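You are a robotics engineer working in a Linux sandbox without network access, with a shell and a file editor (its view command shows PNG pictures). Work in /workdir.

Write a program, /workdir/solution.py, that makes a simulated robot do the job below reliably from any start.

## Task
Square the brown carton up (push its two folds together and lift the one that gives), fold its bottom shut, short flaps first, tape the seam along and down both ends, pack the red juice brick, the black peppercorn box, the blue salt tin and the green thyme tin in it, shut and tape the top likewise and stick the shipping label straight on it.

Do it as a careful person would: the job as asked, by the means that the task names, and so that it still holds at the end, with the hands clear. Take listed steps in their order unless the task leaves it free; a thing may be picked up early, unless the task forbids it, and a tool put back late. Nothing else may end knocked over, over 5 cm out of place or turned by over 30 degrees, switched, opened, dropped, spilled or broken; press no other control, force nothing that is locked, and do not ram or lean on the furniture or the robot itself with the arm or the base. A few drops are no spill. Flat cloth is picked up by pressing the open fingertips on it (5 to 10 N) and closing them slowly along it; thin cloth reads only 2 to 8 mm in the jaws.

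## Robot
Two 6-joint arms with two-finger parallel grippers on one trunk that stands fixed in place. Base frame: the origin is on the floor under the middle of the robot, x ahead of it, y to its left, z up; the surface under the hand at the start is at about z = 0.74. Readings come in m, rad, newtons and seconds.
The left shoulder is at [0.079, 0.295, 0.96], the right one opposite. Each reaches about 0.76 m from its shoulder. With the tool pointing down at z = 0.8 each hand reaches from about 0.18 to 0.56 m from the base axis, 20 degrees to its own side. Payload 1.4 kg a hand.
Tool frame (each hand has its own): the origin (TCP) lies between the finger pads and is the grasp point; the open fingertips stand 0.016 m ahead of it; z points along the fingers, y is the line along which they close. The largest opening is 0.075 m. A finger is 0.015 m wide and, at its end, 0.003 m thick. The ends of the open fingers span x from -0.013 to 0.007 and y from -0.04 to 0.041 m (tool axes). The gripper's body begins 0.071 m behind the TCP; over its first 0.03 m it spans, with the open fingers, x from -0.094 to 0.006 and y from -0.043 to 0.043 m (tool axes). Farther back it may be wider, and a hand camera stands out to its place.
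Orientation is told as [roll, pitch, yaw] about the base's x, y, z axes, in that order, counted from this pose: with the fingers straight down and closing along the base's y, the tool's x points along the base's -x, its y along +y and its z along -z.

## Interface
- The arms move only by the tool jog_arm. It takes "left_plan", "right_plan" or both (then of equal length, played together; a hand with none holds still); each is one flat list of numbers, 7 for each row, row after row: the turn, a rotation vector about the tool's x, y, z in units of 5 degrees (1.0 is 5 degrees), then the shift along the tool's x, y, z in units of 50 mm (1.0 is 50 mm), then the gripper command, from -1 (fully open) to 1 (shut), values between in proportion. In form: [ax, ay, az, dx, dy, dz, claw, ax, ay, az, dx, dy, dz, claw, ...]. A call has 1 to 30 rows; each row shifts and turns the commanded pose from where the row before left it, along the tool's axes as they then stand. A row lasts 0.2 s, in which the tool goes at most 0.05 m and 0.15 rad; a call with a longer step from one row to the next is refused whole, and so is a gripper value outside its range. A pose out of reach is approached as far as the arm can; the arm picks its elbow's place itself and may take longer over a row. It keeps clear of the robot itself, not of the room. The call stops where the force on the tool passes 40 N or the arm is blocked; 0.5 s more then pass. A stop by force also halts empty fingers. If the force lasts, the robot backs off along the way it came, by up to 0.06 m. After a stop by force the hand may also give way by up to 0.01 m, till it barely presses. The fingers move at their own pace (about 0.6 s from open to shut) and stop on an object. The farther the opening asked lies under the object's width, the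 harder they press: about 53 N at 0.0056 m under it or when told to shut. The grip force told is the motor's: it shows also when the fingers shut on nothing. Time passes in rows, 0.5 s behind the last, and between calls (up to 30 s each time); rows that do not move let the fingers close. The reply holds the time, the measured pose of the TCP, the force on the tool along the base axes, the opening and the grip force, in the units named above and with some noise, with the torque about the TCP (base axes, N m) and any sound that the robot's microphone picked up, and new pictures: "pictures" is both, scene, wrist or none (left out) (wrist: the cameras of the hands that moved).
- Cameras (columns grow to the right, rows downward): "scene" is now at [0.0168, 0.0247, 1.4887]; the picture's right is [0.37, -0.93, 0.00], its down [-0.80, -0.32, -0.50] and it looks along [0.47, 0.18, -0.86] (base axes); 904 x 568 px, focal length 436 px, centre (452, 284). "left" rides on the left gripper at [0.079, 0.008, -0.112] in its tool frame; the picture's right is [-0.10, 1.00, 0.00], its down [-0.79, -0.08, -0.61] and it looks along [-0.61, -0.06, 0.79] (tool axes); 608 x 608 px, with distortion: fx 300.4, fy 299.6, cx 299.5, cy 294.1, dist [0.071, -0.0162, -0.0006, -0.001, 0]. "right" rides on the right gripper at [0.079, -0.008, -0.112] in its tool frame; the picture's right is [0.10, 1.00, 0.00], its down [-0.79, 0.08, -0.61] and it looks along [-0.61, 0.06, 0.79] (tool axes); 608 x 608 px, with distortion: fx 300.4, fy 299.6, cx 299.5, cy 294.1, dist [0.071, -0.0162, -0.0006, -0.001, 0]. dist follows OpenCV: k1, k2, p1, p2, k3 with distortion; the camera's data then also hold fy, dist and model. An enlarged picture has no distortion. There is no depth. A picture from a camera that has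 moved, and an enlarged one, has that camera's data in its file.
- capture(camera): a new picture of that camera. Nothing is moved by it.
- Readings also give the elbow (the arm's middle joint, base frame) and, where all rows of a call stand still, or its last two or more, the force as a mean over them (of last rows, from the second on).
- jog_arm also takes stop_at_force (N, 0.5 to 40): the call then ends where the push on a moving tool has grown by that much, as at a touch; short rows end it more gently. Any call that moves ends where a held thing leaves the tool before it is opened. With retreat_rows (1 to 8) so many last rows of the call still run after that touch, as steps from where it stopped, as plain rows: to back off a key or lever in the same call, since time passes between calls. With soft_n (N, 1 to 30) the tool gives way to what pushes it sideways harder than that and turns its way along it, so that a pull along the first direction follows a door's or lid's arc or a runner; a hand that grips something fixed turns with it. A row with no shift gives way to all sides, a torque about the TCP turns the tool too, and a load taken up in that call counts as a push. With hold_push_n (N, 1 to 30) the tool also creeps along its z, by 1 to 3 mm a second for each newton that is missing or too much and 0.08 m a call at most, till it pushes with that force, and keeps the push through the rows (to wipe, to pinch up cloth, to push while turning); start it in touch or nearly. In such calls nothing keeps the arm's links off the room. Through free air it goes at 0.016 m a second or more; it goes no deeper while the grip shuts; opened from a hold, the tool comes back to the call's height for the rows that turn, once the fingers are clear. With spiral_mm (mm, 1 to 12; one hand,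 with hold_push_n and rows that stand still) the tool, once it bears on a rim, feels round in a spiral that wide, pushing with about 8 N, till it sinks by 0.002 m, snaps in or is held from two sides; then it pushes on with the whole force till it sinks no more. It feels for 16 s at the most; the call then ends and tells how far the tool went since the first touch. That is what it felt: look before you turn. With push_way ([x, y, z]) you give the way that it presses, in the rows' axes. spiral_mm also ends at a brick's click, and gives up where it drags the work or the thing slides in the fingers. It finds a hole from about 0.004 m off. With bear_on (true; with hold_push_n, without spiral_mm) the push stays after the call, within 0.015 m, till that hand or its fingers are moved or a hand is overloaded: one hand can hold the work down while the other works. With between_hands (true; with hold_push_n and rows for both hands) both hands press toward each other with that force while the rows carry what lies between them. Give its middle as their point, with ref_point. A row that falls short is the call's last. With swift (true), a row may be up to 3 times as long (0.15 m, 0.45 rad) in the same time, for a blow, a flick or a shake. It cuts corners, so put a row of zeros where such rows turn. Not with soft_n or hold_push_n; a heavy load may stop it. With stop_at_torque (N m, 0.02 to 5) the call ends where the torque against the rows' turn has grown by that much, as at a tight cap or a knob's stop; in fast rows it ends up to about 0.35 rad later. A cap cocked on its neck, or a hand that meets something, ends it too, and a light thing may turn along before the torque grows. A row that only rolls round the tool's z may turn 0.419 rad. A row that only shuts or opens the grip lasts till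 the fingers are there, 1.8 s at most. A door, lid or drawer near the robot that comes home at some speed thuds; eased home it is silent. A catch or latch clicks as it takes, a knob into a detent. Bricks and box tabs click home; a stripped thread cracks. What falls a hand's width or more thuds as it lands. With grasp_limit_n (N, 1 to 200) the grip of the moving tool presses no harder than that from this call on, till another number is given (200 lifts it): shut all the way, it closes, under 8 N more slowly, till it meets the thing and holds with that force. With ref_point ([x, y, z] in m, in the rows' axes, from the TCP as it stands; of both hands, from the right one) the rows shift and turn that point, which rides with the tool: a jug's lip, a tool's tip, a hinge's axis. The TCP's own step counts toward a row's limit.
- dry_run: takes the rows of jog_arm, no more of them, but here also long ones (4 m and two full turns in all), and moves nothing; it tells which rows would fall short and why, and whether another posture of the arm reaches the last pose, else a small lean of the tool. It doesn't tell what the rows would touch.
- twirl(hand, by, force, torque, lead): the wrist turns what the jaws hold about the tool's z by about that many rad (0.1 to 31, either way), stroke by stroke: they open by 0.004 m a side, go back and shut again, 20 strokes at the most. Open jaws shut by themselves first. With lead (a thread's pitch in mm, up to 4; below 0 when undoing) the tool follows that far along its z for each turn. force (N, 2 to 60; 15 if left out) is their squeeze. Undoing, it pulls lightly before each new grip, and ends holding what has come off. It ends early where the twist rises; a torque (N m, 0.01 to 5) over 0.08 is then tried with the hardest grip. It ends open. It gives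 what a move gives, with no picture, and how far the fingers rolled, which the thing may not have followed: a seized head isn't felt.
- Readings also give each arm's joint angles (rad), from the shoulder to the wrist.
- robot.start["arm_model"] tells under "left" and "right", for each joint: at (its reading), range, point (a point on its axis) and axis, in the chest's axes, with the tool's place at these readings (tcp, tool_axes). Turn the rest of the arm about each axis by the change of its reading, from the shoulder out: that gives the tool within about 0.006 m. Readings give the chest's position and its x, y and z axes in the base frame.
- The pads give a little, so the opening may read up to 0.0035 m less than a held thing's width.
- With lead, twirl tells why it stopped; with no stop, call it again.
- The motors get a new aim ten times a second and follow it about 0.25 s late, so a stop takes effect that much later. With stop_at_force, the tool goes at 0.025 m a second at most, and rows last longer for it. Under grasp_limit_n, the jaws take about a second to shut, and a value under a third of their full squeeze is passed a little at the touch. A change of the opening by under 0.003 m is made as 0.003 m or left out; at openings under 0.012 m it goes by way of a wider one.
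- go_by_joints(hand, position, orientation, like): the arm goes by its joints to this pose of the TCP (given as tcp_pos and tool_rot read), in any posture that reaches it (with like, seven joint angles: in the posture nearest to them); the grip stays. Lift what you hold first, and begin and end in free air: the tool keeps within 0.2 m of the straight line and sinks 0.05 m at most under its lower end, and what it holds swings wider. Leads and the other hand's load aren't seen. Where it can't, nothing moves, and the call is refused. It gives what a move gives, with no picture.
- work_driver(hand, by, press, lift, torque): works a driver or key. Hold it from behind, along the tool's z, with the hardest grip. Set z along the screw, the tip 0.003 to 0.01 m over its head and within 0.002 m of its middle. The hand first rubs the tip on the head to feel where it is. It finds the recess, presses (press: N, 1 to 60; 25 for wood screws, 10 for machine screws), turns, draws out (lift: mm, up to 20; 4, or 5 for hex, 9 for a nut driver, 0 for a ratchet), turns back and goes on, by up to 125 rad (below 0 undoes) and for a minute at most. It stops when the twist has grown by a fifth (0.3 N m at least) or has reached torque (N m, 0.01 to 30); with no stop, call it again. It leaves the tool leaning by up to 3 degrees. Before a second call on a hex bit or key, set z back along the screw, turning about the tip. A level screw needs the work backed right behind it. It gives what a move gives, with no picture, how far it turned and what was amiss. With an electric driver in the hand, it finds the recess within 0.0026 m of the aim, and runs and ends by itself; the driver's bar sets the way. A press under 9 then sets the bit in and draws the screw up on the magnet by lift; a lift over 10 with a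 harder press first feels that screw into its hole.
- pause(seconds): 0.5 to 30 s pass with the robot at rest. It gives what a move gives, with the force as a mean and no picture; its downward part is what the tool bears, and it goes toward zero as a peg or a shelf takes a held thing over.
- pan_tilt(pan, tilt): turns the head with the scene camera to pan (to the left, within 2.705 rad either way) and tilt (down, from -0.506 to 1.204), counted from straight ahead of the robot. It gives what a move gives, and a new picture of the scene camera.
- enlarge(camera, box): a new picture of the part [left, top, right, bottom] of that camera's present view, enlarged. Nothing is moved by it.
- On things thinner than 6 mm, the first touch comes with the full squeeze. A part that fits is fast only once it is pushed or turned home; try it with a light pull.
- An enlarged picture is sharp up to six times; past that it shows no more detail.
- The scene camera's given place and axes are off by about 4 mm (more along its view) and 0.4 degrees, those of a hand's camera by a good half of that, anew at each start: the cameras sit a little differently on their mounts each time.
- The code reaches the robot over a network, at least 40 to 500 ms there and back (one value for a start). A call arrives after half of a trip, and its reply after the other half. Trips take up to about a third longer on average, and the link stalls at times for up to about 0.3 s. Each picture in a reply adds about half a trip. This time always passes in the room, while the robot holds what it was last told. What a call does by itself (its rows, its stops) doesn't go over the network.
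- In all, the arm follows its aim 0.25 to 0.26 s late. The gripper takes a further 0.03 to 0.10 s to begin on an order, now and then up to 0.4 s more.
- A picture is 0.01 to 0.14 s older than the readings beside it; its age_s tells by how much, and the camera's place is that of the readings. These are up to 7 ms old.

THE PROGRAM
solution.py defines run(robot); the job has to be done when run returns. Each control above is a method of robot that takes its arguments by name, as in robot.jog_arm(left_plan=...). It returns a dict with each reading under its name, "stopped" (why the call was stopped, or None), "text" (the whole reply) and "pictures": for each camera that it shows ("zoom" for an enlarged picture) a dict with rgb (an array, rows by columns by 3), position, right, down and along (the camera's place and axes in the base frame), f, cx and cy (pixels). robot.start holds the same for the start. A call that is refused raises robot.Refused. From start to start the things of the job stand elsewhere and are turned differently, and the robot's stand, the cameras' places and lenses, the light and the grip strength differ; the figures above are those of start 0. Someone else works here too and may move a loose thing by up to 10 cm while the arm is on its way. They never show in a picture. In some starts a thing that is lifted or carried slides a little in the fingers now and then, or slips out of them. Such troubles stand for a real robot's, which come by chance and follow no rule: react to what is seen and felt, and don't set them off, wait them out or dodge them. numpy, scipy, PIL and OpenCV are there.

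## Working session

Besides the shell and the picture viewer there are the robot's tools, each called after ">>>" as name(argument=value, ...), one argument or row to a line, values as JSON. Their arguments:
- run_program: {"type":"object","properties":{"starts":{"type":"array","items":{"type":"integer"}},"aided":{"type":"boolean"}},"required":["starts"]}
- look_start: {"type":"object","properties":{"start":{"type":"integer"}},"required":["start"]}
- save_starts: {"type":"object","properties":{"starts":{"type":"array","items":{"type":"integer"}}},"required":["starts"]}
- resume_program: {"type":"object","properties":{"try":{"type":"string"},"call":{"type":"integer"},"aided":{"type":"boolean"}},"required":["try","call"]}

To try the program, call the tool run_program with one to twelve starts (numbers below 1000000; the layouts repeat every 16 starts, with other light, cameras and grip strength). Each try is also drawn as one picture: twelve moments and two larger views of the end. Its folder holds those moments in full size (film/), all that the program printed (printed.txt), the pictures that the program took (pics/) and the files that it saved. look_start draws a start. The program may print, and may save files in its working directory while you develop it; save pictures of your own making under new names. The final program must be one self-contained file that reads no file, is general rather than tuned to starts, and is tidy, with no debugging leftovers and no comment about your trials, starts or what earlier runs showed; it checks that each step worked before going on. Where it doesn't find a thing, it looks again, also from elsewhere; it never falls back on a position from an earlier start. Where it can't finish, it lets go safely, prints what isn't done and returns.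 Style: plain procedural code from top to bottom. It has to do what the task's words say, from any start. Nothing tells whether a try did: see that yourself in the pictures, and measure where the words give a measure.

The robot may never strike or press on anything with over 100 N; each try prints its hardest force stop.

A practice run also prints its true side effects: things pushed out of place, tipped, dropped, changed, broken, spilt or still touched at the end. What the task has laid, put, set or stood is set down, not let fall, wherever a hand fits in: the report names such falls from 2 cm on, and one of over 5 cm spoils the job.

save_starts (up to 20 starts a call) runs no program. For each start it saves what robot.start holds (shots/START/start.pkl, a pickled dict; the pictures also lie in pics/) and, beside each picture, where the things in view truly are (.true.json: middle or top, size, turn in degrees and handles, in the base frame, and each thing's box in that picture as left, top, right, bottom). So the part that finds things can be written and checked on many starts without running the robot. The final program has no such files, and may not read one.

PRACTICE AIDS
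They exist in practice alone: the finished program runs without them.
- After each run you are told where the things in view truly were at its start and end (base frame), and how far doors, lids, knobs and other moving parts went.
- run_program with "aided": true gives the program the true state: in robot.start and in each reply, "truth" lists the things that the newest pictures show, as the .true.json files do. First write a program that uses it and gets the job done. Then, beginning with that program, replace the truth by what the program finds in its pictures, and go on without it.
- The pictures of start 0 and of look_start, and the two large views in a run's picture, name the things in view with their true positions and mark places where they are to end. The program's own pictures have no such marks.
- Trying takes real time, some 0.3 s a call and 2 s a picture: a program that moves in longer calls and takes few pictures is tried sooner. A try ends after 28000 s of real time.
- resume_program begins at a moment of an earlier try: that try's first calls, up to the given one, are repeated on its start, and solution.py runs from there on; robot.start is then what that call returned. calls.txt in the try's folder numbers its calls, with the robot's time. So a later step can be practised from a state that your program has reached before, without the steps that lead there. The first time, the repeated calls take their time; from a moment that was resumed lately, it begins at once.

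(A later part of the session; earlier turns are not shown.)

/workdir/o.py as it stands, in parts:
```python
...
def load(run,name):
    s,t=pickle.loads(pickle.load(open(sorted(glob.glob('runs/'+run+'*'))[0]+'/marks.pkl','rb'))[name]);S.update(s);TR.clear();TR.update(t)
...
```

>>> run_program(
  starts=[336,337,338,339,340,341,342,343,344,345,346,347],
)

```text
start 336: the program ran to its end; ended at 1763 s after 908 calls; force stops 0; side effects: none; picture: runs/124_start336/film.png
truly, at the start (base frame, m): brown carton middle [0.449, -0.025, 0.742], turned -124.0 degrees; red juice brick middle [0.367, 0.168, 0.758], turned -97.0 degrees; brown carton inside top [0.41, 0.001, 0.818], turned -124.0 degrees; black peppercorn box middle [0.488, 0.368, 0.755], turned 29.0 degrees; blue salt tin middle [0.378, 0.344, 0.76], turned 135.0 degrees; green thyme tin middle [0.45, 0.18, 0.759], turned -50.0 degrees; shipping label middle [0.592, 0.208, 0.815], turned -95.0 degrees; brown carton back bottom flap middle [0.289, -0.098, 0.751], turned to 0.0 degrees (shut 90.0, open 0.0); brown carton right bottom flap middle [0.276, -0.125, 0.744], turned to -0.0 degrees (shut 90.0, open 0.0); brown carton front bottom flap middle [0.373, 0.026, 0.742], turned to 0.0 degrees (shut 90.0, open 0.0); brown carton left bottom flap middle [0.394, 0.049, 0.748], turned to 0.0 degrees (shut 90.0, open 0.0); brown carton back wall middle [0.365, -0.149, 0.751], turned to 178.0 degrees (shut 90.0, open 0.0); brown carton left wall middle [0.466, 0.0, 0.748], turned to 2.0 degrees (shut 90.0, open 0.0); brown carton back top flap middle [0.441, -0.2, 0.751], turned to 0.0 degrees (shut 90.0, open 0.0); brown carton front top flap middle [0.525, -0.076, 0.742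], turned to 0.0 degrees (shut 90.0, open 0.0); brown carton left top flap middle [0.538, -0.049, 0.748], turned to 0.0 degrees (shut 90.0, open 0.0)
truly, at the end (base frame, m): brown carton middle [0.399, -0.095, 0.795], turned 145.0 degrees; black peppercorn box middle [0.38, -0.031, 0.762], turned -35.0 degrees; green thyme tin middle [0.44, -0.068, 0.765], turned -75.0 degrees; shipping label middle [0.468, -0.013, 0.85], turned -124.0 degrees; red tape gun middle [0.441, -0.33, 0.769], turned 10.0 degrees; purple shallot pot middle [0.3, -0.57, 0.76], turned 90.0 degrees; blue thyme pot middle [0.375, -0.57, 0.76], turned 90.0 degrees; brown carton front top flap middle [0.421, -0.064, 0.848], turned to 90.2 degrees (shut 90.0, open 0.0)
truly, parts that move: brown carton back bottom flap turns from 90 (shut) to 0 (open) degrees: 0 at the start, -87.4 to 90.3 on the way, 90 at the end; brown carton right bottom flap turns from 90 (shut) to 0 (open) degrees: -0 at the start, -0 to 96.9 on the way, 89.7 at the end; brown carton front bottom flap turns from 90 (shut) to 0 (open) degrees: 0 at the start, -0.7 to 90.3 on the way, 90 at the end; brown carton left bottom flap turns from 90 (shut) to 0 (open) degrees: 0 at the start, 0 to 104.7 on the way, 89.7 at the end; brown carton back wall turns from 90 (shut) to 0 (open) degrees: 178 at the start, 45 to 178 on the way, 92.6 at the end; brown carton left wall turns from 90 (shut) to 0 (open) degrees: 2 at the start, 2 to 135 on the way, 87.4 at the end; brown carton back top flap turns from 90 (shut) to 0 (open) degrees: 0 at the start, -95 to 90.3 on the way, 90.2 at the end; brown carton front top flap turns from 90 (shut) to 0 (open) degrees: 0 at the start, -0.5 to 90.3 on the way, 90.2 at the end
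Now finding the things.
Now making room.
Now squaring the carton up.
Now standing it bottom up.
Now folding the bottom.
Now taping the bottom.
Now turning the carton over.
Now packing.
Now folding the top.
Now taping the top.
Now putting the gun back.
Now putting the feeder back.
Now sticking the label on.

start 337: the program ran to its end; ended at 1582 s after 918 calls; force stops 0; side effects: none; picture: runs/124_start337/film.png
truly, at the start (base frame, m): brown carton middle [0.413, 0.04, 0.742], turned -105.0 degrees; red juice brick middle [0.348, 0.387, 0.758], turned 56.0 degrees; brown carton inside top [0.368, 0.052, 0.818], turned -105.0 degrees; black peppercorn box middle [0.453, 0.229, 0.755], turned -18.0 degrees; blue salt tin middle [0.536, 0.399, 0.76], turned -25.0 degrees; green thyme tin middle [0.343, 0.261, 0.759], turned 39.0 degrees; shipping label middle [0.557, 0.246, 0.815], turned -96.0 degrees; brown carton front bottom flap middle [0.325, 0.064, 0.742], turned to 0.0 degrees (shut 90.0, open 0.0); brown carton left bottom flap middle [0.337, 0.092, 0.748], turned to 0.0 degrees (shut 90.0, open 0.0); brown carton back bottom flap middle [0.286, -0.081, 0.751], turned to 0.0 degrees (shut 90.0, open 0.0); brown carton left wall middle [0.421, 0.069, 0.748], turned to 2.0 degrees (shut 90.0, open 0.0); brown carton back wall middle [0.375, -0.105, 0.751], turned to 178.0 degrees (shut 90.0, open 0.0); brown carton left top flap middle [0.506, 0.047, 0.748], turned to 0.0 degrees (shut 90.0, open 0.0); brown carton front top flap middle [0.502, 0.017, 0.742], turned to 0.0 degrees (shut 90.0, open 0.0); brown carton back top flap middle [0.463, -0.128, 0.751], turned to 0.0 degrees (shut 90.0, open 0.0); label feeder middle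 [0.583, 0.243, 0.777], turned -96.0 degrees
truly, at the end (base frame, m): brown carton middle [0.477, 0.041, 0.795], turned -31.0 degrees; green thyme tin middle [0.461, -0.071, 0.766], turned 15.0 degrees; shipping label middle [0.466, -0.006, 0.85], turned -120.0 degrees; red tape gun middle [0.414, -0.327, 0.769], turned 11.0 degrees; purple shallot pot middle [0.3, -0.52, 0.76], turned 90.0 degrees; blue thyme pot middle [0.375, -0.52, 0.76], turned 90.0 degrees
truly, parts that move: brown carton front bottom flap turns from 90 (shut) to 0 (open) degrees: 0 at the start, -0.9 to 90.3 on the way, 90 at the end; brown carton left bottom flap turns from 90 (shut) to 0 (open) degrees: 0 at the start, -0.3 to 105 on the way, 89.7 at the end; brown carton back bottom flap turns from 90 (shut) to 0 (open) degrees: 0 at the start, -88 to 90.3 on the way, 90 at the end; brown carton left wall turns from 90 (shut) to 0 (open) degrees: 2 at the start, 2 to 135 on the way, 88.3 at the end; brown carton back wall turns from 90 (shut) to 0 (open) degrees: 178 at the start, 45 to 178 on the way, 91.7 at the end; brown carton left top flap turns from 90 (shut) to 0 (open) degrees: 0 at the start, -111.7 to 107.7 on the way, 89.9 at the end; brown carton front top flap turns from 90 (shut) to 0 (open) degrees: 0 at the start, -93.2 to 90.3 on the way, 90.2 at the end; brown carton back top flap turns from 90 (shut) to 0 (open) degrees: 0 at the start, -3.2 to 90.3 on the way, 90.2 at the end
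Now finding the things.
Now making room.
Now squaring the carton up.
Now standing it bottom up.
Now folding the bottom.
Now taping the bottom.
Now turning the carton over.
Now packing.
Now folding the top.
Now taping the top.
Now putting the gun back.
Now putting the feeder back.
Now sticking the label on.

start 338: the program ran to its end; ended at 1755 s after 1081 calls; force stops 0; side effects: none; picture: runs/124_start338/film.png
truly, at the start (base frame, m): brown carton middle [0.368, -0.245, 0.742], turned -166.0 degrees; red juice brick middle [0.421, -0.031, 0.758], turned -65.0 degrees; brown carton inside top [0.357, -0.199, 0.818], turned -166.0 degrees; black peppercorn box middle [0.576, -0.089, 0.755], turned -54.0 degrees; blue salt tin middle [0.504, -0.121, 0.76], turned 34.0 degrees; green thyme tin middle [0.653, -0.038, 0.759], turned 104.0 degrees; shipping label middle [0.627, -0.218, 0.815], turned -128.0 degrees; brown carton left wall middle [0.397, -0.238, 0.748], turned to 2.0 degrees (shut 90.0, open 0.0); brown carton back wall middle [0.222, -0.28, 0.751], turned to 178.0 degrees (shut 90.0, open 0.0); brown carton front bottom flap middle [0.346, -0.156, 0.742], turned to 0.0 degrees (shut 90.0, open 0.0); brown carton left bottom flap middle [0.376, -0.153, 0.748], turned to 0.0 degrees (shut 90.0, open 0.0); brown carton back bottom flap middle [0.2, -0.191, 0.751], turned to 0.0 degrees (shut 90.0, open 0.0); brown carton front top flap middle [0.389, -0.334, 0.742], turned to 0.0 degrees (shut 90.0, open 0.0); brown carton left top flap middle [0.417, -0.323, 0.748], turned to 0.0 degrees (shut 90.0, open 0.0); brown carton back top flap middle [0.243, -0.369, 0.751], turned to 0.0 degrees (shut 90.0, open 0.0); brown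 carton right bottom flap middle [0.172, -0.202, 0.744], turned to -0.0 degrees (shut 90.0, open 0.0)
truly, at the end (base frame, m): brown carton middle [0.444, -0.081, 0.795], turned -28.0 degrees; blue salt tin middle [0.448, -0.115, 0.766], turned -93.0 degrees; shipping label middle [0.436, -0.129, 0.85], turned -118.0 degrees; brown carton back top flap middle [0.392, -0.185, 0.848], turned to 90.2 degrees (shut 90.0, open 0.0); brown carton back wall middle [0.374, -0.218, 0.795], turned to 91.1 degrees (shut 90.0, open 0.0); brown carton right top flap middle [0.469, -0.182, 0.844], turned to 89.9 degrees (shut 90.0, open 0.0); brown carton left top flap middle [0.349, -0.117, 0.844], turned to 89.9 degrees (shut 90.0, open 0.0); brown carton front top flap middle [0.426, -0.115, 0.848], turned to 90.2 degrees (shut 90.0, open 0.0); brown carton right wall middle [0.503, -0.2, 0.795], turned to 88.9 degrees (shut 90.0, open 0.0); brown carton left wall middle [0.314, -0.1, 0.795], turned to 88.9 degrees (shut 90.0, open 0.0); leaflet middle [0.539, -0.583, 0.873], turned -138.0 degrees
truly, parts that move: brown carton left wall turns from 90 (shut) to 0 (open) degrees: 2 at the start, 2 to 135 on the way, 88.9 at the end; brown carton back wall turns from 90 (shut) to 0 (open) degrees: 178 at the start, 45 to 178 on the way, 91.1 at the end; brown carton front bottom flap turns from 90 (shut) to 0 (open) degrees: 0 at the start, -3.1 to 90.3 on the way, 90 at the end; brown carton left bottom flap turns from 90 (shut) to 0 (open) degrees: 0 at the start, 0 to 94.9 on the way, 89.7 at the end; brown carton back bottom flap turns from 90 (shut) to 0 (open) degrees: 0 at the start, -90.1 to 90.3 on the way, 90 at the end; brown carton front top flap turns from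 90 (shut) to 0 (open) degrees: 0 at the start, -90.1 to 90.3 on the way, 90.2 at the end; brown carton left top flap turns from 90 (shut) to 0 (open) degrees: 0 at the start, -110.2 to 102.8 on the way, 89.9 at the end; brown carton back top flap turns from 90 (shut) to 0 (open) degrees: 0 at the start, -0.9 to 90.3 on the way, 90.2 at the end
Now finding the things.
Now making room.
Now squaring the carton up.
  Setback: the walls do not give.
Now standing it bottom up.
Now folding the bottom.
Now taping the bottom.
  Setback: the hands cannot reach that.
Now turning the carton over.
Now packing.
Now folding the top.
Now taping the top.
Now putting the gun back.
Now putting the feeder back.
Now sticking the label on.

start 339: the program ran to its end; ended at 1554 s after 922 calls; force stops 0; side effects: none; picture: runs/124_start339/film.png
truly, at the start (base frame, m): brown carton middle [0.394, -0.03, 0.742], turned 7.0 degrees; red juice brick middle [0.422, 0.218, 0.758], turned 29.0 degrees; brown carton inside top [0.399, -0.077, 0.818], turned 7.0 degrees; black peppercorn box middle [0.312, 0.229, 0.755], turned -145.0 degrees; blue salt tin middle [0.492, 0.33, 0.76], turned -139.0 degrees; green thyme tin middle [0.337, 0.319, 0.759], turned -91.0 degrees; shipping label middle [0.535, 0.188, 0.815], turned -89.0 degrees; brown carton left wall middle [0.364, -0.034, 0.748], turned to 2.0 degrees (shut 90.0, open 0.0); brown carton left bottom flap middle [0.374, -0.121, 0.748], turned to 0.0 degrees (shut 90.0, open 0.0); brown carton front bottom flap middle [0.404, -0.121, 0.742], turned to 0.0 degrees (shut 90.0, open 0.0); brown carton left top flap middle [0.354, 0.053, 0.748], turned to 0.0 degrees (shut 90.0, open 0.0); brown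 carton front top flap middle [0.383, 0.06, 0.742], turned to 0.0 degrees (shut 90.0, open 0.0); red tape gun middle [0.455, -0.279, 0.769], turned 5.0 degrees; brown carton back wall middle [0.543, -0.013, 0.751], turned to 178.0 degrees (shut 90.0, open 0.0); brown carton back bottom flap middle [0.553, -0.104, 0.751], turned to 0.0 degrees (shut 90.0, open 0.0); brown carton back top flap middle [0.532, 0.078, 0.751], turned to 0.0 degrees (shut 90.0, open 0.0)
truly, at the end (base frame, m): brown carton middle [0.469, 0.023, 0.795], turned -29.0 degrees; green thyme tin middle [0.439, -0.083, 0.765], turned -112.0 degrees; shipping label middle [0.462, -0.025, 0.85], turned -118.0 degrees; red tape gun middle [0.448, -0.281, 0.769], turned 6.0 degrees; purple shallot pot middle [0.3, -0.57, 0.76], turned 90.0 degrees; blue thyme pot middle [0.375, -0.57, 0.76], turned 90.0 degrees; brown carton back top flap middle [0.418, -0.08, 0.848], turned to 90.2 degrees (shut 90.0, open 0.0)
truly, parts that move: brown carton left wall turns from 90 (shut) to 0 (open) degrees: 2 at the start, 2 to 135 on the way, 88.3 at the end; brown carton left bottom flap turns from 90 (shut) to 0 (open) degrees: 0 at the start, 0 to 99.6 on the way, 89.7 at the end; brown carton front bottom flap turns from 90 (shut) to 0 (open) degrees: 0 at the start, -2.9 to 90.3 on the way, 90 at the end; brown carton left top flap turns from 90 (shut) to 0 (open) degrees: 0 at the start, -108.7 to 106.3 on the way, 89.9 at the end; brown carton front top flap turns from 90 (shut) to 0 (open) degrees: 0 at the start, -94.6 to 90.3 on the way, 90.2 at the end; brown carton back wall turns from 90 (shut) to 0 (open) degrees: 178 at the start, 45 to 178 on the way, 91.7 at the end; brown carton back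 bottom flap turns from 90 (shut) to 0 (open) degrees: 0 at the start, -88.5 to 90.3 on the way, 90 at the end; brown carton back top flap turns from 90 (shut) to 0 (open) degrees: 0 at the start, -3.5 to 90.3 on the way, 90.2 at the end
Now finding the things.
Now making room.
Now squaring the carton up.
Now standing it bottom up.
Now folding the bottom.
Now taping the bottom.
Now turning the carton over.
Now packing.
Now folding the top.
Now taping the top.
  Setback: the hands cannot reach that.
Now putting the gun back.
Now putting the feeder back.
Now sticking the label on.

start 340: the program ran to its end; ended at 1447 s after 877 calls; force stops 0; side effects: none; picture: runs/124_start340/film.png
truly, at the start (base frame, m): brown carton middle [0.459, 0.058, 0.742], turned -111.0 degrees; red juice brick middle [0.337, 0.388, 0.758], turned 155.0 degrees; brown carton inside top [0.415, 0.075, 0.818], turned -111.0 degrees; black peppercorn box middle [0.408, 0.307, 0.755], turned 179.0 degrees; blue salt tin middle [0.515, 0.23, 0.76], turned -92.0 degrees; green thyme tin middle [0.543, 0.374, 0.759], turned 81.0 degrees; shipping label middle [0.619, 0.225, 0.815], turned -108.0 degrees; brown carton back bottom flap middle [0.32, -0.049, 0.751], turned to 0.0 degrees (shut 90.0, open 0.0); brown carton front bottom flap middle [0.374, 0.091, 0.742], turned to 0.0 degrees (shut 90.0, open 0.0); brown carton back wall middle [0.406, -0.082, 0.751], turned to 178.0 degrees (shut 90.0, open 0.0); brown carton left bottom flap middle [0.389, 0.118, 0.748], turned to 0.0 degrees (shut 90.0, open 0.0); brown carton left wall middle [0.47, 0.086, 0.748], turned to 2.0 degrees (shut 90.0, open 0.0); brown carton back top flap middle [0.491, -0.114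, 0.751], turned to 0.0 degrees (shut 90.0, open 0.0); brown carton front top flap middle [0.545, 0.026, 0.742], turned to 0.0 degrees (shut 90.0, open 0.0); brown carton left top flap middle [0.552, 0.055, 0.748], turned to 0.0 degrees (shut 90.0, open 0.0); red tape gun middle [0.481, -0.293, 0.769], turned 13.0 degrees
truly, at the end (base frame, m): brown carton middle [0.407, -0.089, 0.795], turned 150.0 degrees; green thyme tin middle [0.464, -0.068, 0.766], turned 48.0 degrees; shipping label middle [0.472, -0.003, 0.85], turned -119.0 degrees; purple shallot pot middle [0.35, -0.52, 0.76], turned 90.0 degrees; blue thyme pot middle [0.425, -0.52, 0.76], turned 90.0 degrees; red tape gun middle [0.477, -0.294, 0.769], turned 13.0 degrees; green chives pot middle [0.35, -0.595, 0.76], turned 90.0 degrees
truly, parts that move: brown carton back bottom flap turns from 90 (shut) to 0 (open) degrees: 0 at the start, -87.9 to 90.3 on the way, 90 at the end; brown carton front bottom flap turns from 90 (shut) to 0 (open) degrees: 0 at the start, -2 to 90.3 on the way, 90 at the end; brown carton back wall turns from 90 (shut) to 0 (open) degrees: 178 at the start, 45 to 178 on the way, 92.6 at the end; brown carton left bottom flap turns from 90 (shut) to 0 (open) degrees: 0 at the start, 0 to 101.5 on the way, 89.7 at the end; brown carton left wall turns from 90 (shut) to 0 (open) degrees: 2 at the start, 2 to 135 on the way, 87.4 at the end; brown carton back top flap turns from 90 (shut) to 0 (open) degrees: 0 at the start, -93.2 to 90.3 on the way, 90.2 at the end; brown carton front top flap turns from 90 (shut) to 0 (open) degrees: 0 at the start, -0.6 to 90.3 on the way, 90.2 at the end; brown carton left top flap turns from 90 (shut) to 0 (open) degrees: 0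 at the start, -4.6 to 97.5 on the way, 89.9 at the end
Now finding the things.
Now making room.
Now squaring the carton up.
Now standing it bottom up.
Now folding the bottom.
Now taping the bottom.
Now turning the carton over.
Now packing.
  Setback: the hands cannot reach that.
Now folding the top.
Now taping the top.
Now putting the gun back.
Now putting the feeder back.
Now sticking the label on.

start 341: the program ran to its end; ended at 1954 s after 982 calls; force stops 0; side effects: none; picture: runs/124_start341/film.png
truly, at the start (base frame, m): brown carton middle [0.355, 0.0, 0.742], turned -90.0 degrees; red juice brick middle [0.269, 0.156, 0.758], turned -179.0 degrees; brown carton inside top [0.308, 0.0, 0.818], turned -90.0 degrees; black peppercorn box middle [0.411, 0.278, 0.755], turned 103.0 degrees; blue salt tin middle [0.408, 0.142, 0.76], turned 12.0 degrees; green thyme tin middle [0.258, 0.366, 0.759], turned -17.0 degrees; shipping label middle [0.5, 0.2, 0.815], turned -90.0 degrees; brown carton front bottom flap middle [0.264, 0.0, 0.742], turned to 0.0 degrees (shut 90.0, open 0.0); brown carton left bottom flap middle [0.268, 0.03, 0.748], turned to 0.0 degrees (shut 90.0, open 0.0); brown carton back bottom flap middle [0.264, -0.15, 0.751], turned to 0.0 degrees (shut 90.0, open 0.0); brown carton left wall middle [0.355, 0.03, 0.748], turned to 2.0 degrees (shut 90.0, open 0.0); brown carton back wall middle [0.355, -0.15, 0.751], turned to 178.0 degrees (shut 90.0, open 0.0); brown carton left top flap middle [0.442, 0.03, 0.748], turned to 0.0 degrees (shut 90.0, open 0.0); brown carton front top flap middle [0.446, 0.0, 0.742], turned to 0.0 degrees (shut 90.0, open 0.0); brown carton back top flap middle [0.446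, -0.15, 0.751], turned to 0.0 degrees (shut 90.0, open 0.0); label feeder middle [0.526, 0.2, 0.777], turned -90.0 degrees
truly, at the end (base frame, m): brown carton middle [0.405, -0.132, 0.795], turned 155.0 degrees; green thyme tin middle [0.455, -0.109, 0.766], turned -56.0 degrees; shipping label middle [0.462, -0.041, 0.85], turned -113.0 degrees; red tape gun middle [0.402, -0.381, 0.769], turned 11.0 degrees; brown carton front top flap middle [0.421, -0.097, 0.848], turned to 90.2 degrees (shut 90.0, open 0.0); blue thyme pot middle [0.325, -0.57, 0.76], turned 90.0 degrees; purple shallot pot middle [0.25, -0.57, 0.76], turned 90.0 degrees
truly, parts that move: brown carton front bottom flap turns from 90 (shut) to 0 (open) degrees: 0 at the start, -1.6 to 90.3 on the way, 90 at the end; brown carton left bottom flap turns from 90 (shut) to 0 (open) degrees: 0 at the start, 0 to 101.4 on the way, 89.7 at the end; brown carton back bottom flap turns from 90 (shut) to 0 (open) degrees: 0 at the start, -87.4 to 90.3 on the way, 90 at the end; brown carton left wall turns from 90 (shut) to 0 (open) degrees: 2 at the start, 2 to 135 on the way, 89.8 at the end; brown carton back wall turns from 90 (shut) to 0 (open) degrees: 178 at the start, 45 to 178 on the way, 90.2 at the end; brown carton left top flap turns from 90 (shut) to 0 (open) degrees: 0 at the start, -4.5 to 96.9 on the way, 89.9 at the end; brown carton front top flap turns from 90 (shut) to 0 (open) degrees: 0 at the start, -0.5 to 90.3 on the way, 90.2 at the end; brown carton back top flap turns from 90 (shut) to 0 (open) degrees: 0 at the start, -95.5 to 90.3 on the way, 90.2 at the end
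Now finding the things.
Now making room.
Now squaring the carton up.
Now standing it bottom up.
Now folding the bottom.
  Setback: stopped in row 6 (left hand): the arm was blocked; the commanded pose is now the measured one.
Now taping the bottom.
  Setback: the hands cannot reach that.
Now turning the carton over.
Now packing.
  Setback: the green thyme tin is not in the hand.
Now folding the top.
Now taping the top.
  Setback: the hands cannot reach that.
Now putting the gun back.
Now putting the feeder back.
Now sticking the label on.

start 342: the program ran to its end; ended at 1343 s after 909 calls; force stops 0; side effects: none; picture: runs/124_start342/film.png
truly, at the start (base frame, m): brown carton middle [0.505, 0.1, 0.742], turned -90.0 degrees; red juice brick middle [0.398, 0.269, 0.758], turned 2.0 degrees; brown carton inside top [0.458, 0.1, 0.818], turned -90.0 degrees; black peppercorn box middle [0.41, 0.37, 0.755], turned 0.0 degrees; blue salt tin middle [0.594, 0.443, 0.76], turned -133.0 degrees; green thyme tin middle [0.488, 0.39, 0.759], turned -179.0 degrees; shipping label middle [0.65, 0.3, 0.815], turned -90.0 degrees; brown carton back bottom flap middle [0.414, -0.05, 0.751], turned to 0.0 degrees (shut 90.0, open 0.0); brown carton front bottom flap middle [0.414, 0.1, 0.742], turned to 0.0 degrees (shut 90.0, open 0.0); brown carton left bottom flap middle [0.418, 0.13, 0.748], turned to 0.0 degrees (shut 90.0, open 0.0); brown carton right bottom flap middle [0.418, -0.08, 0.744], turned to -0.0 degrees (shut 90.0, open 0.0); brown carton back wall middle [0.505, -0.05, 0.751], turned to 178.0 degrees (shut 90.0, open 0.0); brown carton left wall middle [0.505, 0.13, 0.748], turned to 2.0 degrees (shut 90.0, open 0.0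); brown carton back top flap middle [0.596, -0.05, 0.751], turned to 0.0 degrees (shut 90.0, open 0.0); brown carton front top flap middle [0.596, 0.1, 0.742], turned to 0.0 degrees (shut 90.0, open 0.0); brown carton left top flap middle [0.592, 0.13, 0.748], turned to 0.0 degrees (shut 90.0, open 0.0)
truly, at the end (base frame, m): brown carton middle [0.408, -0.11, 0.795], turned 158.0 degrees; green thyme tin middle [0.447, -0.074, 0.765], turned 150.0 degrees; shipping label middle [0.458, -0.015, 0.85], turned -111.0 degrees; purple shallot pot middle [0.4, -0.47, 0.76], turned 90.0 degrees; blue thyme pot middle [0.475, -0.47, 0.76], turned 90.0 degrees; green chives pot middle [0.4, -0.545, 0.76], turned 90.0 degrees; brown carton front top flap middle [0.423, -0.074, 0.848], turned to 90.2 degrees (shut 90.0, open 0.0)
truly, parts that move: brown carton back bottom flap turns from 90 (shut) to 0 (open) degrees: 0 at the start, -86.1 to 90.3 on the way, 90 at the end; brown carton front bottom flap turns from 90 (shut) to 0 (open) degrees: 0 at the start, -2.2 to 90.3 on the way, 90 at the end; brown carton left bottom flap turns from 90 (shut) to 0 (open) degrees: 0 at the start, -0.1 to 103.7 on the way, 89.7 at the end; brown carton right bottom flap turns from 90 (shut) to 0 (open) degrees: -0 at the start, -0.1 to 97.4 on the way, 89.7 at the end; brown carton back wall turns from 90 (shut) to 0 (open) degrees: 178 at the start, 45 to 178 on the way, 91.7 at the end; brown carton left wall turns from 90 (shut) to 0 (open) degrees: 2 at the start, 2 to 135 on the way, 88.3 at the end; brown carton back top flap turns from 90 (shut) to 0 (open) degrees: 0 at the start, -95.2 to 90.3 on the way, 90.2 at the end; brown carton front top flap turns from 90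 (shut) to 0 (open) degrees: 0 at the start, 0 to 90.3 on the way, 90.2 at the end
Now finding the things.
Now making room.
Now squaring the carton up.
Now standing it bottom up.
Now folding the bottom.
  Setback: stopped in row 7 (left hand): the arm was blocked; the commanded pose is now the measured one.
Now taping the bottom.
Now turning the carton over.
Now packing.
  Setback: the hands cannot reach that.
Now folding the top.
Now taping the top.
  Setback: the hands cannot reach that.
Now putting the gun back.
Now putting the feeder back.
Now sticking the label on.

start 343: the program ran to its end; ended at 1869 s after 965 calls; force stops 1, the hardest at 42 N; side effects: none; picture: runs/124_start343/film.png
truly, at the start (base frame, m): brown carton middle [0.391, -0.005, 0.742], turned -87.0 degrees; red juice brick middle [0.306, 0.318, 0.758], turned 68.0 degrees; brown carton inside top [0.344, -0.008, 0.818], turned -87.0 degrees; black peppercorn box middle [0.524, 0.302, 0.755], turned 74.0 degrees; blue salt tin middle [0.318, 0.199, 0.76], turned 167.0 degrees; green thyme tin middle [0.189, 0.181, 0.759], turned -144.0 degrees; shipping label middle [0.549, 0.151, 0.815], turned -92.0 degrees; brown carton left bottom flap middle [0.302, 0.021, 0.748], turned to 0.0 degrees (shut 90.0, open 0.0); brown carton front bottom flap middle [0.3, -0.01, 0.742], turned to 0.0 degrees (shut 90.0, open 0.0); brown carton back bottom flap middle [0.307, -0.159, 0.751], turned to 0.0 degrees (shut 90.0, open 0.0); brown carton left wall middle [0.39, 0.025, 0.748], turned to 2.0 degrees (shut 90.0, open 0.0); brown carton back wall middle [0.398, -0.155, 0.751], turned to 178.0 degrees (shut 90.0, open 0.0); brown carton left top flap middle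 [0.477, 0.029, 0.748], turned to 0.0 degrees (shut 90.0, open 0.0); brown carton front top flap middle [0.482, -0.001, 0.742], turned to 0.0 degrees (shut 90.0, open 0.0); brown carton back top flap middle [0.489, -0.151, 0.751], turned to 0.0 degrees (shut 90.0, open 0.0); label feeder middle [0.575, 0.15, 0.777], turned -92.0 degrees
truly, at the end (base frame, m): brown carton middle [0.478, 0.04, 0.795], turned -33.0 degrees; black peppercorn box middle [0.375, -0.028, 0.762], turned -43.0 degrees; green thyme tin middle [0.441, -0.064, 0.765], turned 71.0 degrees; shipping label middle [0.463, -0.009, 0.85], turned -122.0 degrees; red tape gun middle [0.39, -0.367, 0.769], turned 26.0 degrees; blue thyme pot middle [0.325, -0.57, 0.76], turned 90.0 degrees; purple shallot pot middle [0.25, -0.57, 0.76], turned 90.0 degrees
truly, parts that move: brown carton left bottom flap turns from 90 (shut) to 0 (open) degrees: 0 at the start, 0 to 98.9 on the way, 89.7 at the end; brown carton front bottom flap turns from 90 (shut) to 0 (open) degrees: 0 at the start, -2.6 to 90.3 on the way, 90 at the end; brown carton back bottom flap turns from 90 (shut) to 0 (open) degrees: 0 at the start, -89.1 to 90.3 on the way, 90 at the end; brown carton left wall turns from 90 (shut) to 0 (open) degrees: 2 at the start, 2 to 135 on the way, 89.1 at the end; brown carton back wall turns from 90 (shut) to 0 (open) degrees: 178 at the start, 45 to 178 on the way, 90.9 at the end; brown carton left top flap turns from 90 (shut) to 0 (open) degrees: 0 at the start, -114.2 to 107.2 on the way, 89.9 at the end; brown carton front top flap turns from 90 (shut) to 0 (open) degrees: 0 at the start, -96.2 to 90.3 on the way, 90.2 at the end; brown carton back top flap turns from 90 (shut)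 to 0 (open) degrees: 0 at the start, -3.1 to 90.3 on the way, 90.2 at the end
Now finding the things.
Now making room.
Now squaring the carton up.
  Setback: stopped in row 2 (left hand): the force on the tool passed its limit at 42 N (the readings are from after the stop); the commanded pose is now the measured one.
Now standing it bottom up.
Now folding the bottom.
  Setback: stopped in row 7 (left hand): the arm was blocked; the commanded pose is now the measured one.
Now taping the bottom.
Now turning the carton over.
Now packing.
Now folding the top.
  Setback: stopped in row 6 (left hand): the arm was blocked; the commanded pose is now the measured one.
Now taping the top.
Now putting the gun back.
Now putting the feeder back.
Now sticking the label on.

start 344: the program ran to its end; ended at 2429 s after 1307 calls; force stops 0; side effects: none; picture: runs/124_start344/film.png
truly, at the start (base frame, m): brown carton middle [0.251, -0.18, 0.742], turned -135.0 degrees; red juice brick middle [0.415, -0.086, 0.758], turned 83.0 degrees; brown carton inside top [0.218, -0.147, 0.818], turned -135.0 degrees; black peppercorn box middle [0.42, 0.15, 0.755], turned -49.0 degrees; blue salt tin middle [0.529, -0.017, 0.76], turned 35.0 degrees; green thyme tin middle [0.366, -0.004, 0.759], turned -91.0 degrees; shipping label middle [0.495, -0.142, 0.815], turned -135.0 degrees; brown carton left bottom flap middle [0.21, -0.097, 0.748], turned to 0.0 degrees (shut 90.0, open 0.0); brown carton front top flap middle [0.316, -0.245, 0.742], turned to 0.0 degrees (shut 90.0, open 0.0); brown carton left top flap middle [0.334, -0.221, 0.748], turned to 0.0 degrees (shut 90.0, open 0.0); brown carton back top flap middle [0.21, -0.351, 0.751],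 turned to 0.0 degrees (shut 90.0, open 0.0); brown carton front bottom flap middle [0.186, -0.116, 0.742], turned to 0.0 degrees (shut 90.0, open 0.0); brown carton left wall middle [0.272, -0.159, 0.748], turned to 2.0 degrees (shut 90.0, open 0.0); leaflet middle [0.455, -0.533, 0.873], turned -135.0 degrees; brown carton back wall middle [0.145, -0.286, 0.751], turned to 178.0 degrees (shut 90.0, open 0.0); label feeder middle [0.513, -0.16, 0.777], turned -135.0 degrees
truly, at the end (base frame, m): brown carton middle [0.476, 0.101, 0.795], turned -35.0 degrees; brown carton inside top [0.432, 0.038, 0.748], turned -35.0 degrees; black peppercorn box middle [0.371, 0.037, 0.762], turned -35.0 degrees; shipping label middle [0.451, 0.058, 0.85], turned -122.0 degrees; leaflet middle [0.466, -0.543, 0.873], turned -139.0 degrees
truly, parts that move: brown carton left bottom flap turns from 90 (shut) to 0 (open) degrees: 0 at the start, -0.4 to 95.9 on the way, 89.7 at the end; brown carton front top flap turns from 90 (shut) to 0 (open) degrees: 0 at the start, -91.6 to 90.3 on the way, 90.2 at the end; brown carton left top flap turns from 90 (shut) to 0 (open) degrees: 0 at the start, -110.2 to 101.1 on the way, 89.9 at the end; brown carton back top flap turns from 90 (shut) to 0 (open) degrees: 0 at the start, -3 to 90.3 on the way, 90.2 at the end; brown carton front bottom flap turns from 90 (shut) to 0 (open) degrees: 0 at the start, -0.9 to 90.3 on the way, 90 at the end; brown carton left wall turns from 90 (shut) to 0 (open) degrees: 2 at the start, 2 to 135 on the way, 89.7 at the end; brown carton back wall turns from 90 (shut) to 0 (open) degrees: 178 at the start, 45 to 178 on the way, 90.3 at the end; brown carton back bottom flap turns from 90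 (shut) to 0 (open) degrees: 0 at the start, -88.3 to 90.3 on the way, 90 at the end
Now finding the things.
Now making room.
  Setback: the blue salt tin is not in the hand.
  Setback: stopped in row 5 (right hand): the arm was blocked (hand on something outside); the commanded pose is now the measured one.
  Setback: stopped in row 5 (right hand): the arm was blocked (hand on something outside); the commanded pose is now the measured one.
  Setback: stopped in row 5 (left hand): the held thing left the tool; the commanded pose is now the measured one.
Now squaring the carton up.
Now standing it bottom up.
Now folding the bottom.
Now taping the bottom.
  Setback: the hands cannot reach that.
Now turning the carton over.
Now packing.
  Setback: the hands cannot reach that.
Now folding the top.
Now taping the top.
Now putting the gun back.
Now putting the feeder back.
Now sticking the label on.

start 345: the program ran to its end; ended at 2175 s after 1296 calls; force stops 2, the hardest at 40 N; side effects: none; picture: runs/124_start345/film.png
truly, at the start (base frame, m): brown carton middle [0.251, -0.18, 0.742], turned -135.0 degrees; red juice brick middle [0.53, 0.056, 0.758], turned -106.0 degrees; brown carton inside top [0.218, -0.147, 0.818], turned -135.0 degrees; black peppercorn box middle [0.285, 0.013, 0.755], turned 167.0 degrees; blue salt tin middle [0.408, 0.168, 0.76], turned 38.0 degrees; green thyme tin middle [0.431, -0.234, 0.759], turned 127.0 degrees; shipping label middle [0.495, -0.141, 0.815], turned -135.0 degrees; brown carton front top flap middle [0.316, -0.245, 0.742], turned to 0.0 degrees (shut 90.0, open 0.0); brown carton left top flap middle [0.334, -0.221, 0.748], turned to 0.0 degrees (shut 90.0, open 0.0); brown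 carton back top flap middle [0.21, -0.351, 0.751], turned to 0.0 degrees (shut 90.0, open 0.0); brown carton left wall middle [0.272, -0.159, 0.748], turned to 2.0 degrees (shut 90.0, open 0.0); brown carton back wall middle [0.145, -0.286, 0.751], turned to 178.0 degrees (shut 90.0, open 0.0); brown carton left bottom flap middle [0.21, -0.097, 0.748], turned to 0.0 degrees (shut 90.0, open 0.0); brown carton front bottom flap middle [0.186, -0.116, 0.742], turned to 0.0 degrees (shut 90.0, open 0.0); brown carton back bottom flap middle [0.08, -0.222, 0.751], turned to 0.0 degrees (shut 90.0, open 0.0); label feeder middle [0.513, -0.16, 0.777], turned -135.0 degrees
truly, at the end (base frame, m): brown carton middle [0.481, 0.112, 0.795], turned -30.0 degrees; black peppercorn box middle [0.381, 0.041, 0.762], turned 149.0 degrees; green thyme tin middle [0.455, 0.0, 0.766], turned 139.0 degrees; shipping label middle [0.467, 0.067, 0.85], turned -119.0 degrees; leaflet middle [0.455, -0.533, 0.873], turned -135.0 degrees
truly, parts that move: brown carton front top flap turns from 90 (shut) to 0 (open) degrees: 0 at the start, -95.9 to 90.3 on the way, 90.2 at the end; brown carton left top flap turns from 90 (shut) to 0 (open) degrees: 0 at the start, -111.1 to 107.9 on the way, 89.9 at the end; brown carton back top flap turns from 90 (shut) to 0 (open) degrees: 0 at the start, -3.2 to 90.3 on the way, 90.2 at the end; brown carton left wall turns from 90 (shut) to 0 (open) degrees: 2 at the start, 2 to 135 on the way, 89.9 at the end; brown carton back wall turns from 90 (shut) to 0 (open) degrees: 178 at the start, 45 to 178 on the way, 90.1 at the end; brown carton left bottom flap turns from 90 (shut) to 0 (open) degrees: 0 at the start, 0 to 98.3 on the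 way, 89.7 at the end; brown carton front bottom flap turns from 90 (shut) to 0 (open) degrees: 0 at the start, -1.7 to 90.3 on the way, 90 at the end; brown carton back bottom flap turns from 90 (shut) to 0 (open) degrees: 0 at the start, -88 to 90.3 on the way, 90 at the end
Now finding the things.
Now making room.
  Setback: stopped in row 5 (right hand): the arm was blocked (hand on something outside); the commanded pose is now the measured one.
Now squaring the carton up.
Now standing it bottom up.
Now folding the bottom.
  Setback: stopped in row 4 (right hand): the force on the tool passed its limit at 40 N (the readings are from after the stop); the commanded pose is now the measured one.
Now taping the bottom.
Now turning the carton over.
Now packing.
  Setback: the hands cannot reach that.
Now folding the top.
Now taping the top.
Now putting the gun back.
Now putting the feeder back.
Now sticking the label on.
  Setback: stopped in row 1 (left hand): the force on the tool passed its limit at 40 N (the readings are from after the stop); the commanded pose is now the measured one.

start 346: the program ran to its end; ended at 1574 s after 943 calls; force stops 1, the hardest at 40 N; side effects: none; picture: runs/124_start346/film.png
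truly, at the start (base frame, m): brown carton middle [0.355, 0.0, 0.742], turned -90.0 degrees; red juice brick middle [0.311, 0.171, 0.758], turned 97.0 degrees; brown carton inside top [0.308, 0.0, 0.818], turned -90.0 degrees; black peppercorn box middle [0.47, 0.322, 0.755], turned 13.0 degrees; blue salt tin middle [0.259, 0.268, 0.76], turned -166.0 degrees; green thyme tin middle [0.357, 0.312, 0.759], turned 158.0 degrees; shipping label middle [0.5, 0.2, 0.815], turned -90.0 degrees; brown carton front bottom flap middle [0.264, 0.0, 0.742], turned to 0.0 degrees (shut 90.0, open 0.0); brown carton left bottom flap middle [0.268, 0.03, 0.748], turned to 0.0 degrees (shut 90.0, open 0.0); brown carton back bottom flap middle [0.264, -0.15, 0.751], turned to 0.0 degrees (shut 90.0, open 0.0); brown carton left wall middle [0.355, 0.03, 0.748], turned to 2.0 degrees (shut 90.0, open 0.0); brown carton back wall middle [0.355, -0.15, 0.751], turned to 178.0 degrees (shut 90.0, open 0.0); brown carton left top flap middle [0.442, 0.03, 0.748], turned to 0.0 degrees (shut 90.0, open 0.0); brown carton front top flap middle [0.446, 0.0, 0.742], turned to 0.0 degrees (shut 90.0, open 0.0); brown carton back top flap middle [0.446, -0.15, 0.751], turned to 0.0 degrees (shut 90.0, open 0.0); label feeder middle [0.526, 0.2, 0.777], turned -90.0 degrees
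truly, at the end (base frame, m): brown carton middle [0.471, 0.026, 0.795], turned -25.0 degrees; green thyme tin middle [0.462, -0.089, 0.766], turned 133.0 degrees; shipping label middle [0.465, -0.019, 0.85], turned -115.0 degrees; red tape gun middle [0.405, -0.382, 0.769], turned 11.0 degrees; blue thyme pot middle [0.325, -0.57, 0.76], turned 90.0 degrees; brown carton back top flap middle [0.422, -0.078, 0.848], turned to 90.2 degrees (shut 90.0, open 0.0); purple shallot pot middle [0.25, -0.57, 0.76], turned 90.0 degrees; black vinegar pot middle [0.4, -0.57, 0.76], turned 90.0 degrees
truly, parts that move: brown carton front bottom flap turns from 90 (shut) to 0 (open) degrees: 0 at the start, -2.9 to 90.3 on the way, 90 at the end; brown carton left bottom flap turns from 90 (shut) to 0 (open) degrees: 0 at the start, -0.3 to 99.4 on the way, 89.7 at the end; brown carton back bottom flap turns from 90 (shut) to 0 (open) degrees: 0 at the start, -89.3 to 90.3 on the way, 90 at the end; brown carton left wall turns from 90 (shut) to 0 (open) degrees: 2 at the start, 2 to 135 on the way, 89.8 at the end; brown carton back wall turns from 90 (shut) to 0 (open) degrees: 178 at the start, 45 to 178 on the way, 90.2 at the end; brown carton left top flap turns from 90 (shut) to 0 (open) degrees: 0 at the start, -110.4 to 108.2 on the way, 89.9 at the end; brown carton front top flap turns from 90 (shut) to 0 (open) degrees: 0 at the start, -89.2 to 90.3 on the way, 90.2 at the end; brown carton back top flap turns from 90 (shut) to 0 (open) degrees: 0 at the start, -1.3 to 90.3 on the way, 90.2 at the end
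Now finding the things.
Now making room.
Now squaring the carton up.
  Setback: stopped in row 6 (left hand): the force on the tool passed its limit at 40 N (the readings are from after the stop); the commanded pose is now the measured one.
Now standing it bottom up.
Now folding the bottom.
Now taping the bottom.
Now turning the carton over.
Now packing.
Now folding the top.
Now taping the top.
  Setback: the hands cannot reach that.
Now putting the gun back.
Now putting the feeder back.
Now sticking the label on.

start 347: the program ran to its end; ended at 1402 s after 925 calls; force stops 0; side effects: none; picture: runs/124_start347/film.png
truly, at the start (base frame, m): brown carton middle [0.405, 0.05, 0.742], turned -90.0 degrees; red juice brick middle [0.497, 0.362, 0.758], turned -11.0 degrees; brown carton inside top [0.358, 0.05, 0.818], turned -90.0 degrees; black peppercorn box middle [0.27, 0.383, 0.755], turned 103.0 degrees; blue salt tin middle [0.415, 0.213, 0.76], turned -22.0 degrees; green thyme tin middle [0.334, 0.237, 0.759], turned -35.0 degrees; shipping label middle [0.55, 0.25, 0.815], turned -90.0 degrees; brown carton front bottom flap middle [0.314, 0.05, 0.742], turned to 0.0 degrees (shut 90.0, open 0.0); brown carton left bottom flap middle [0.318, 0.08, 0.748], turned to 0.0 degrees (shut 90.0, open 0.0); brown carton back bottom flap middle [0.314, -0.1, 0.751], turned to 0.0 degrees (shut 90.0, open 0.0); brown carton left wall middle [0.405, 0.08, 0.748], turned to 2.0 degrees (shut 90.0, open 0.0); brown carton back wall middle [0.405, -0.1, 0.751], turned to 178.0 degrees (shut 90.0, open 0.0); brown carton left top flap middle [0.492, 0.08, 0.748], turned to 0.0 degrees (shut 90.0, open 0.0); brown carton front top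 flap middle [0.496, 0.05, 0.742], turned to 0.0 degrees (shut 90.0, open 0.0); brown carton back top flap middle [0.496, -0.1, 0.751], turned to 0.0 degrees (shut 90.0, open 0.0); label feeder middle [0.576, 0.25, 0.777], turned -90.0 degrees
truly, at the end (base frame, m): brown carton middle [0.473, 0.035, 0.795], turned -32.0 degrees; green thyme tin middle [0.434, -0.068, 0.765], turned -56.0 degrees; shipping label middle [0.46, -0.013, 0.85], turned -121.0 degrees; purple shallot pot middle [0.3, -0.52, 0.76], turned 90.0 degrees; red tape gun middle [0.449, -0.331, 0.769], turned 10.0 degrees; blue thyme pot middle [0.375, -0.52, 0.76], turned 90.0 degrees; black vinegar pot middle [0.45, -0.52, 0.76], turned 90.0 degrees; brown carton back top flap middle [0.413, -0.063, 0.848], turned to 90.2 degrees (shut 90.0, open 0.0); green chives pot middle [0.3, -0.595, 0.76], turned 90.0 degrees
truly, parts that move: brown carton front bottom flap turns from 90 (shut) to 0 (open) degrees: 0 at the start, -2.6 to 90.3 on the way, 90 at the end; brown carton left bottom flap turns from 90 (shut) to 0 (open) degrees: 0 at the start, -0.3 to 99.5 on the way, 89.7 at the end; brown carton back bottom flap turns from 90 (shut) to 0 (open) degrees: 0 at the start, -87.1 to 90.3 on the way, 90 at the end; brown carton left wall turns from 90 (shut) to 0 (open) degrees: 2 at the start, 2 to 135 on the way, 89.8 at the end; brown carton back wall turns from 90 (shut) to 0 (open) degrees: 178 at the start, 45 to 178 on the way, 90.2 at the end; brown carton left top flap turns from 90 (shut) to 0 (open) degrees: 0 at the start, -114.1 to 109.4 on the way, 89.9 at the end; brown carton front top flap turns from 90 (shut) to 0 (open) degrees: 0 at the start, -96.2 to 90.3 on the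 way, 90.2 at the end; brown carton back top flap turns from 90 (shut) to 0 (open) degrees: 0 at the start, -1.8 to 90.3 on the way, 90.2 at the end
Now finding the things.
Now making room.
Now squaring the carton up.
Now standing it bottom up.
Now folding the bottom.
Now taping the bottom.
  Setback: the hands cannot reach that.
Now turning the carton over.
Now packing.
  Setback: the red juice brick is not in the hand.
Now folding the top.
Now taping the top.
Now putting the gun back.
Now putting the feeder back.
Now sticking the label on.
```

```bash
cd /workdir; ls runs/124_start336 runs/124_start336/film; ls runs/124_start336/pics | wc -l; ls runs/124_start336/pics | tail -30; tail -5 runs/124_start336/calls.txt; cmp solution.py final.py
```

```text
runs/124_start336:
calls.txt
film
film.png
pics
printed.txt
solution.py

runs/124_start336/film:
00_0s.png
01_59s.png
02_153s.png
03_300s.png
04_536s.png
05_649s.png
06_940s.png
07_1087s.png
08_1250s.png
09_1434s.png
10_1574s.png
11_1763s.png
310
881_zoom.json
881_zoom.png
882_scene.json
882_scene.png
883_zoom.json
883_zoom.png
885_right.json
885_right.png
901_zoom.json
901_zoom.png
902_zoom.json
902_zoom.png
906_zoom.json
906_zoom.png
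915_zoom.json
915_zoom.png
916_zoom.json
916_zoom.png
930_zoom.json
930_zoom.png
931_scene.json
931_scene.png
932_zoom.json
932_zoom.png
953_zoom.json
953_zoom.png
954_scene.json
954_scene.png
955_zoom.json
955_zoom.png
904 1757.6 s jog_arm
905 1760.7 s jog_arm
906 1761.1 s enlarge
907 1761.9 s capture
908 1762.6 s enlarge
```

View /workdir/runs/124_start338/film.png

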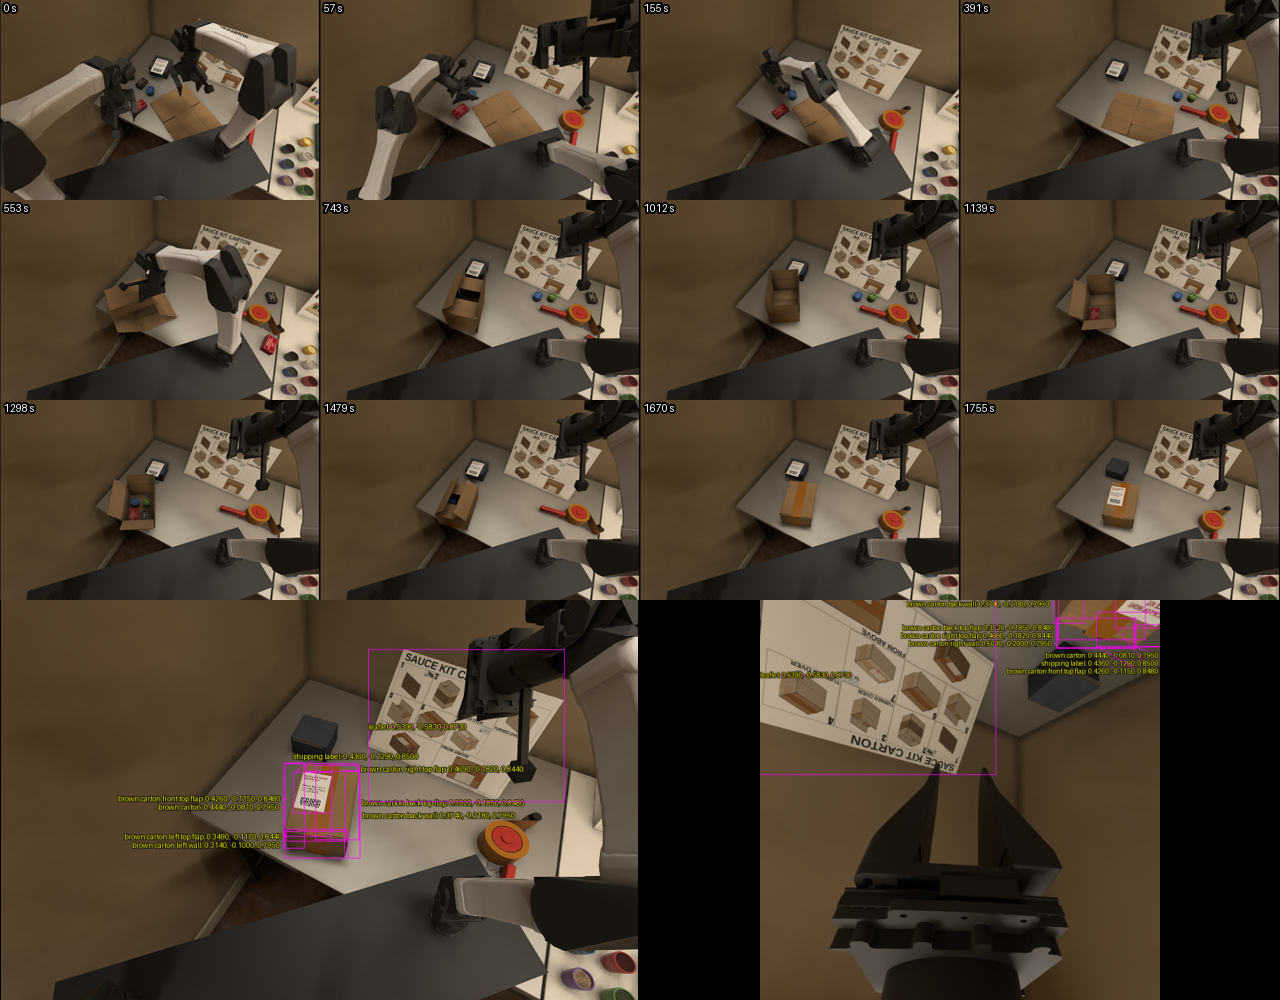

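```bash
cd /workdir; cat runs/124_start336/pics/955_zoom.json; echo; python - <<'E'
import glob,json,re
for s in (336,344):
    out=[]
    for f in sorted(glob.glob(f'runs/124_start{s}/pics/*_zoom.json'),key=lambda f:int(f.split('/')[-1].split('_')[0])):
        j=json.load(open(f));out.append('%s:%d'%(f.split('/')[-1].split('_')[0],j['f']))
    print(s,' '.join(out))
E
```

```text
{"position": [0.0243, -0.0022, 1.4918], "right": [-0.0301, -0.9995, 0.0], "down": [-0.8408, 0.0253, -0.5408], "along": [0.5406, -0.0163, -0.8412], "f": 1562.3, "cx": 472.9, "cy": 321.6, "age_s": 0.041}
336 008:1207 010:1212 012:1207 014:1187 019:949 058:949 059:949 096:949 098:1407 100:2348 102:2499 104:2468 106:2656 107:3636 129:3842 149:1403 150:1083 168:1146 257:1066 272:949 290:944 308:949 349:942 380:944 382:1397 401:1290 418:1036 444:1040 451:1036 461:1036 483:942 485:1212 507:971 508:535 510:970 511:939 526:1040 549:1041 573:1041 575:2841 596:1634 597:1041 599:3794 600:3794 618:3675 640:1634 641:1041 643:3427 664:1634 665:1041 667:3597 688:1634 689:1041 709:1041 726:1040 766:1040 798:1041 800:1285 817:1148 840:1148 849:1148 861:1148 881:1043 883:1352 901:1280 902:2210 906:2560 915:2560 916:1725 930:1043 932:1562 953:1041 955:1562
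344 007:1129 009:1145 011:1135 013:1116 018:892 055:892 056:892 092:892 095:1220 096:1336 097:1393 101:1220 103:1336 107:1389 117:2350 119:2518 121:2282 123:2405 134:1291 150:1336 155:2868 176:3118 177:3507 192:3507 198:2584 199:3571 200:3571 221:4270 222:3387 243:4342 260:1966 286:1964 291:1918 315:1918 320:1894 340:1870 345:1888 362:1888 367:3291 386:3274 387:3274 406:2976 407:2976 428:3766 429:1017 447:1033 465:1042 479:1108 563:1008 578:935 595:930 612:935 652:931 684:935 688:930 702:935 704:1336 724:1031 749:1028 755:1028 764:1028 787:935 789:1205 800:926 823:935 837:1039 861:1039 863:3766 886:1038 888:3766 889:3158 910:1636 911:1033 913:3766 934:1636 935:1033 937:4270 959:1628 960:1035 962:4342 968:1628 969:1035 971:4365 996:1628 997:1035 1017:1033 1034:1033 1073:1035 1105:1035 1107:1336 1127:1136 1150:1136 1156:1141 1166:1141 1188:1033 1190:1336 1208:1308 1222:1038 1224:1906 1242:1850 1262:1894 1267:1941 1285:1954 1302:1954 1303:2112 1307:2386 1316:2386 1317:1723 1331:1038 1333:1559 1354:1038 1356:1559
```

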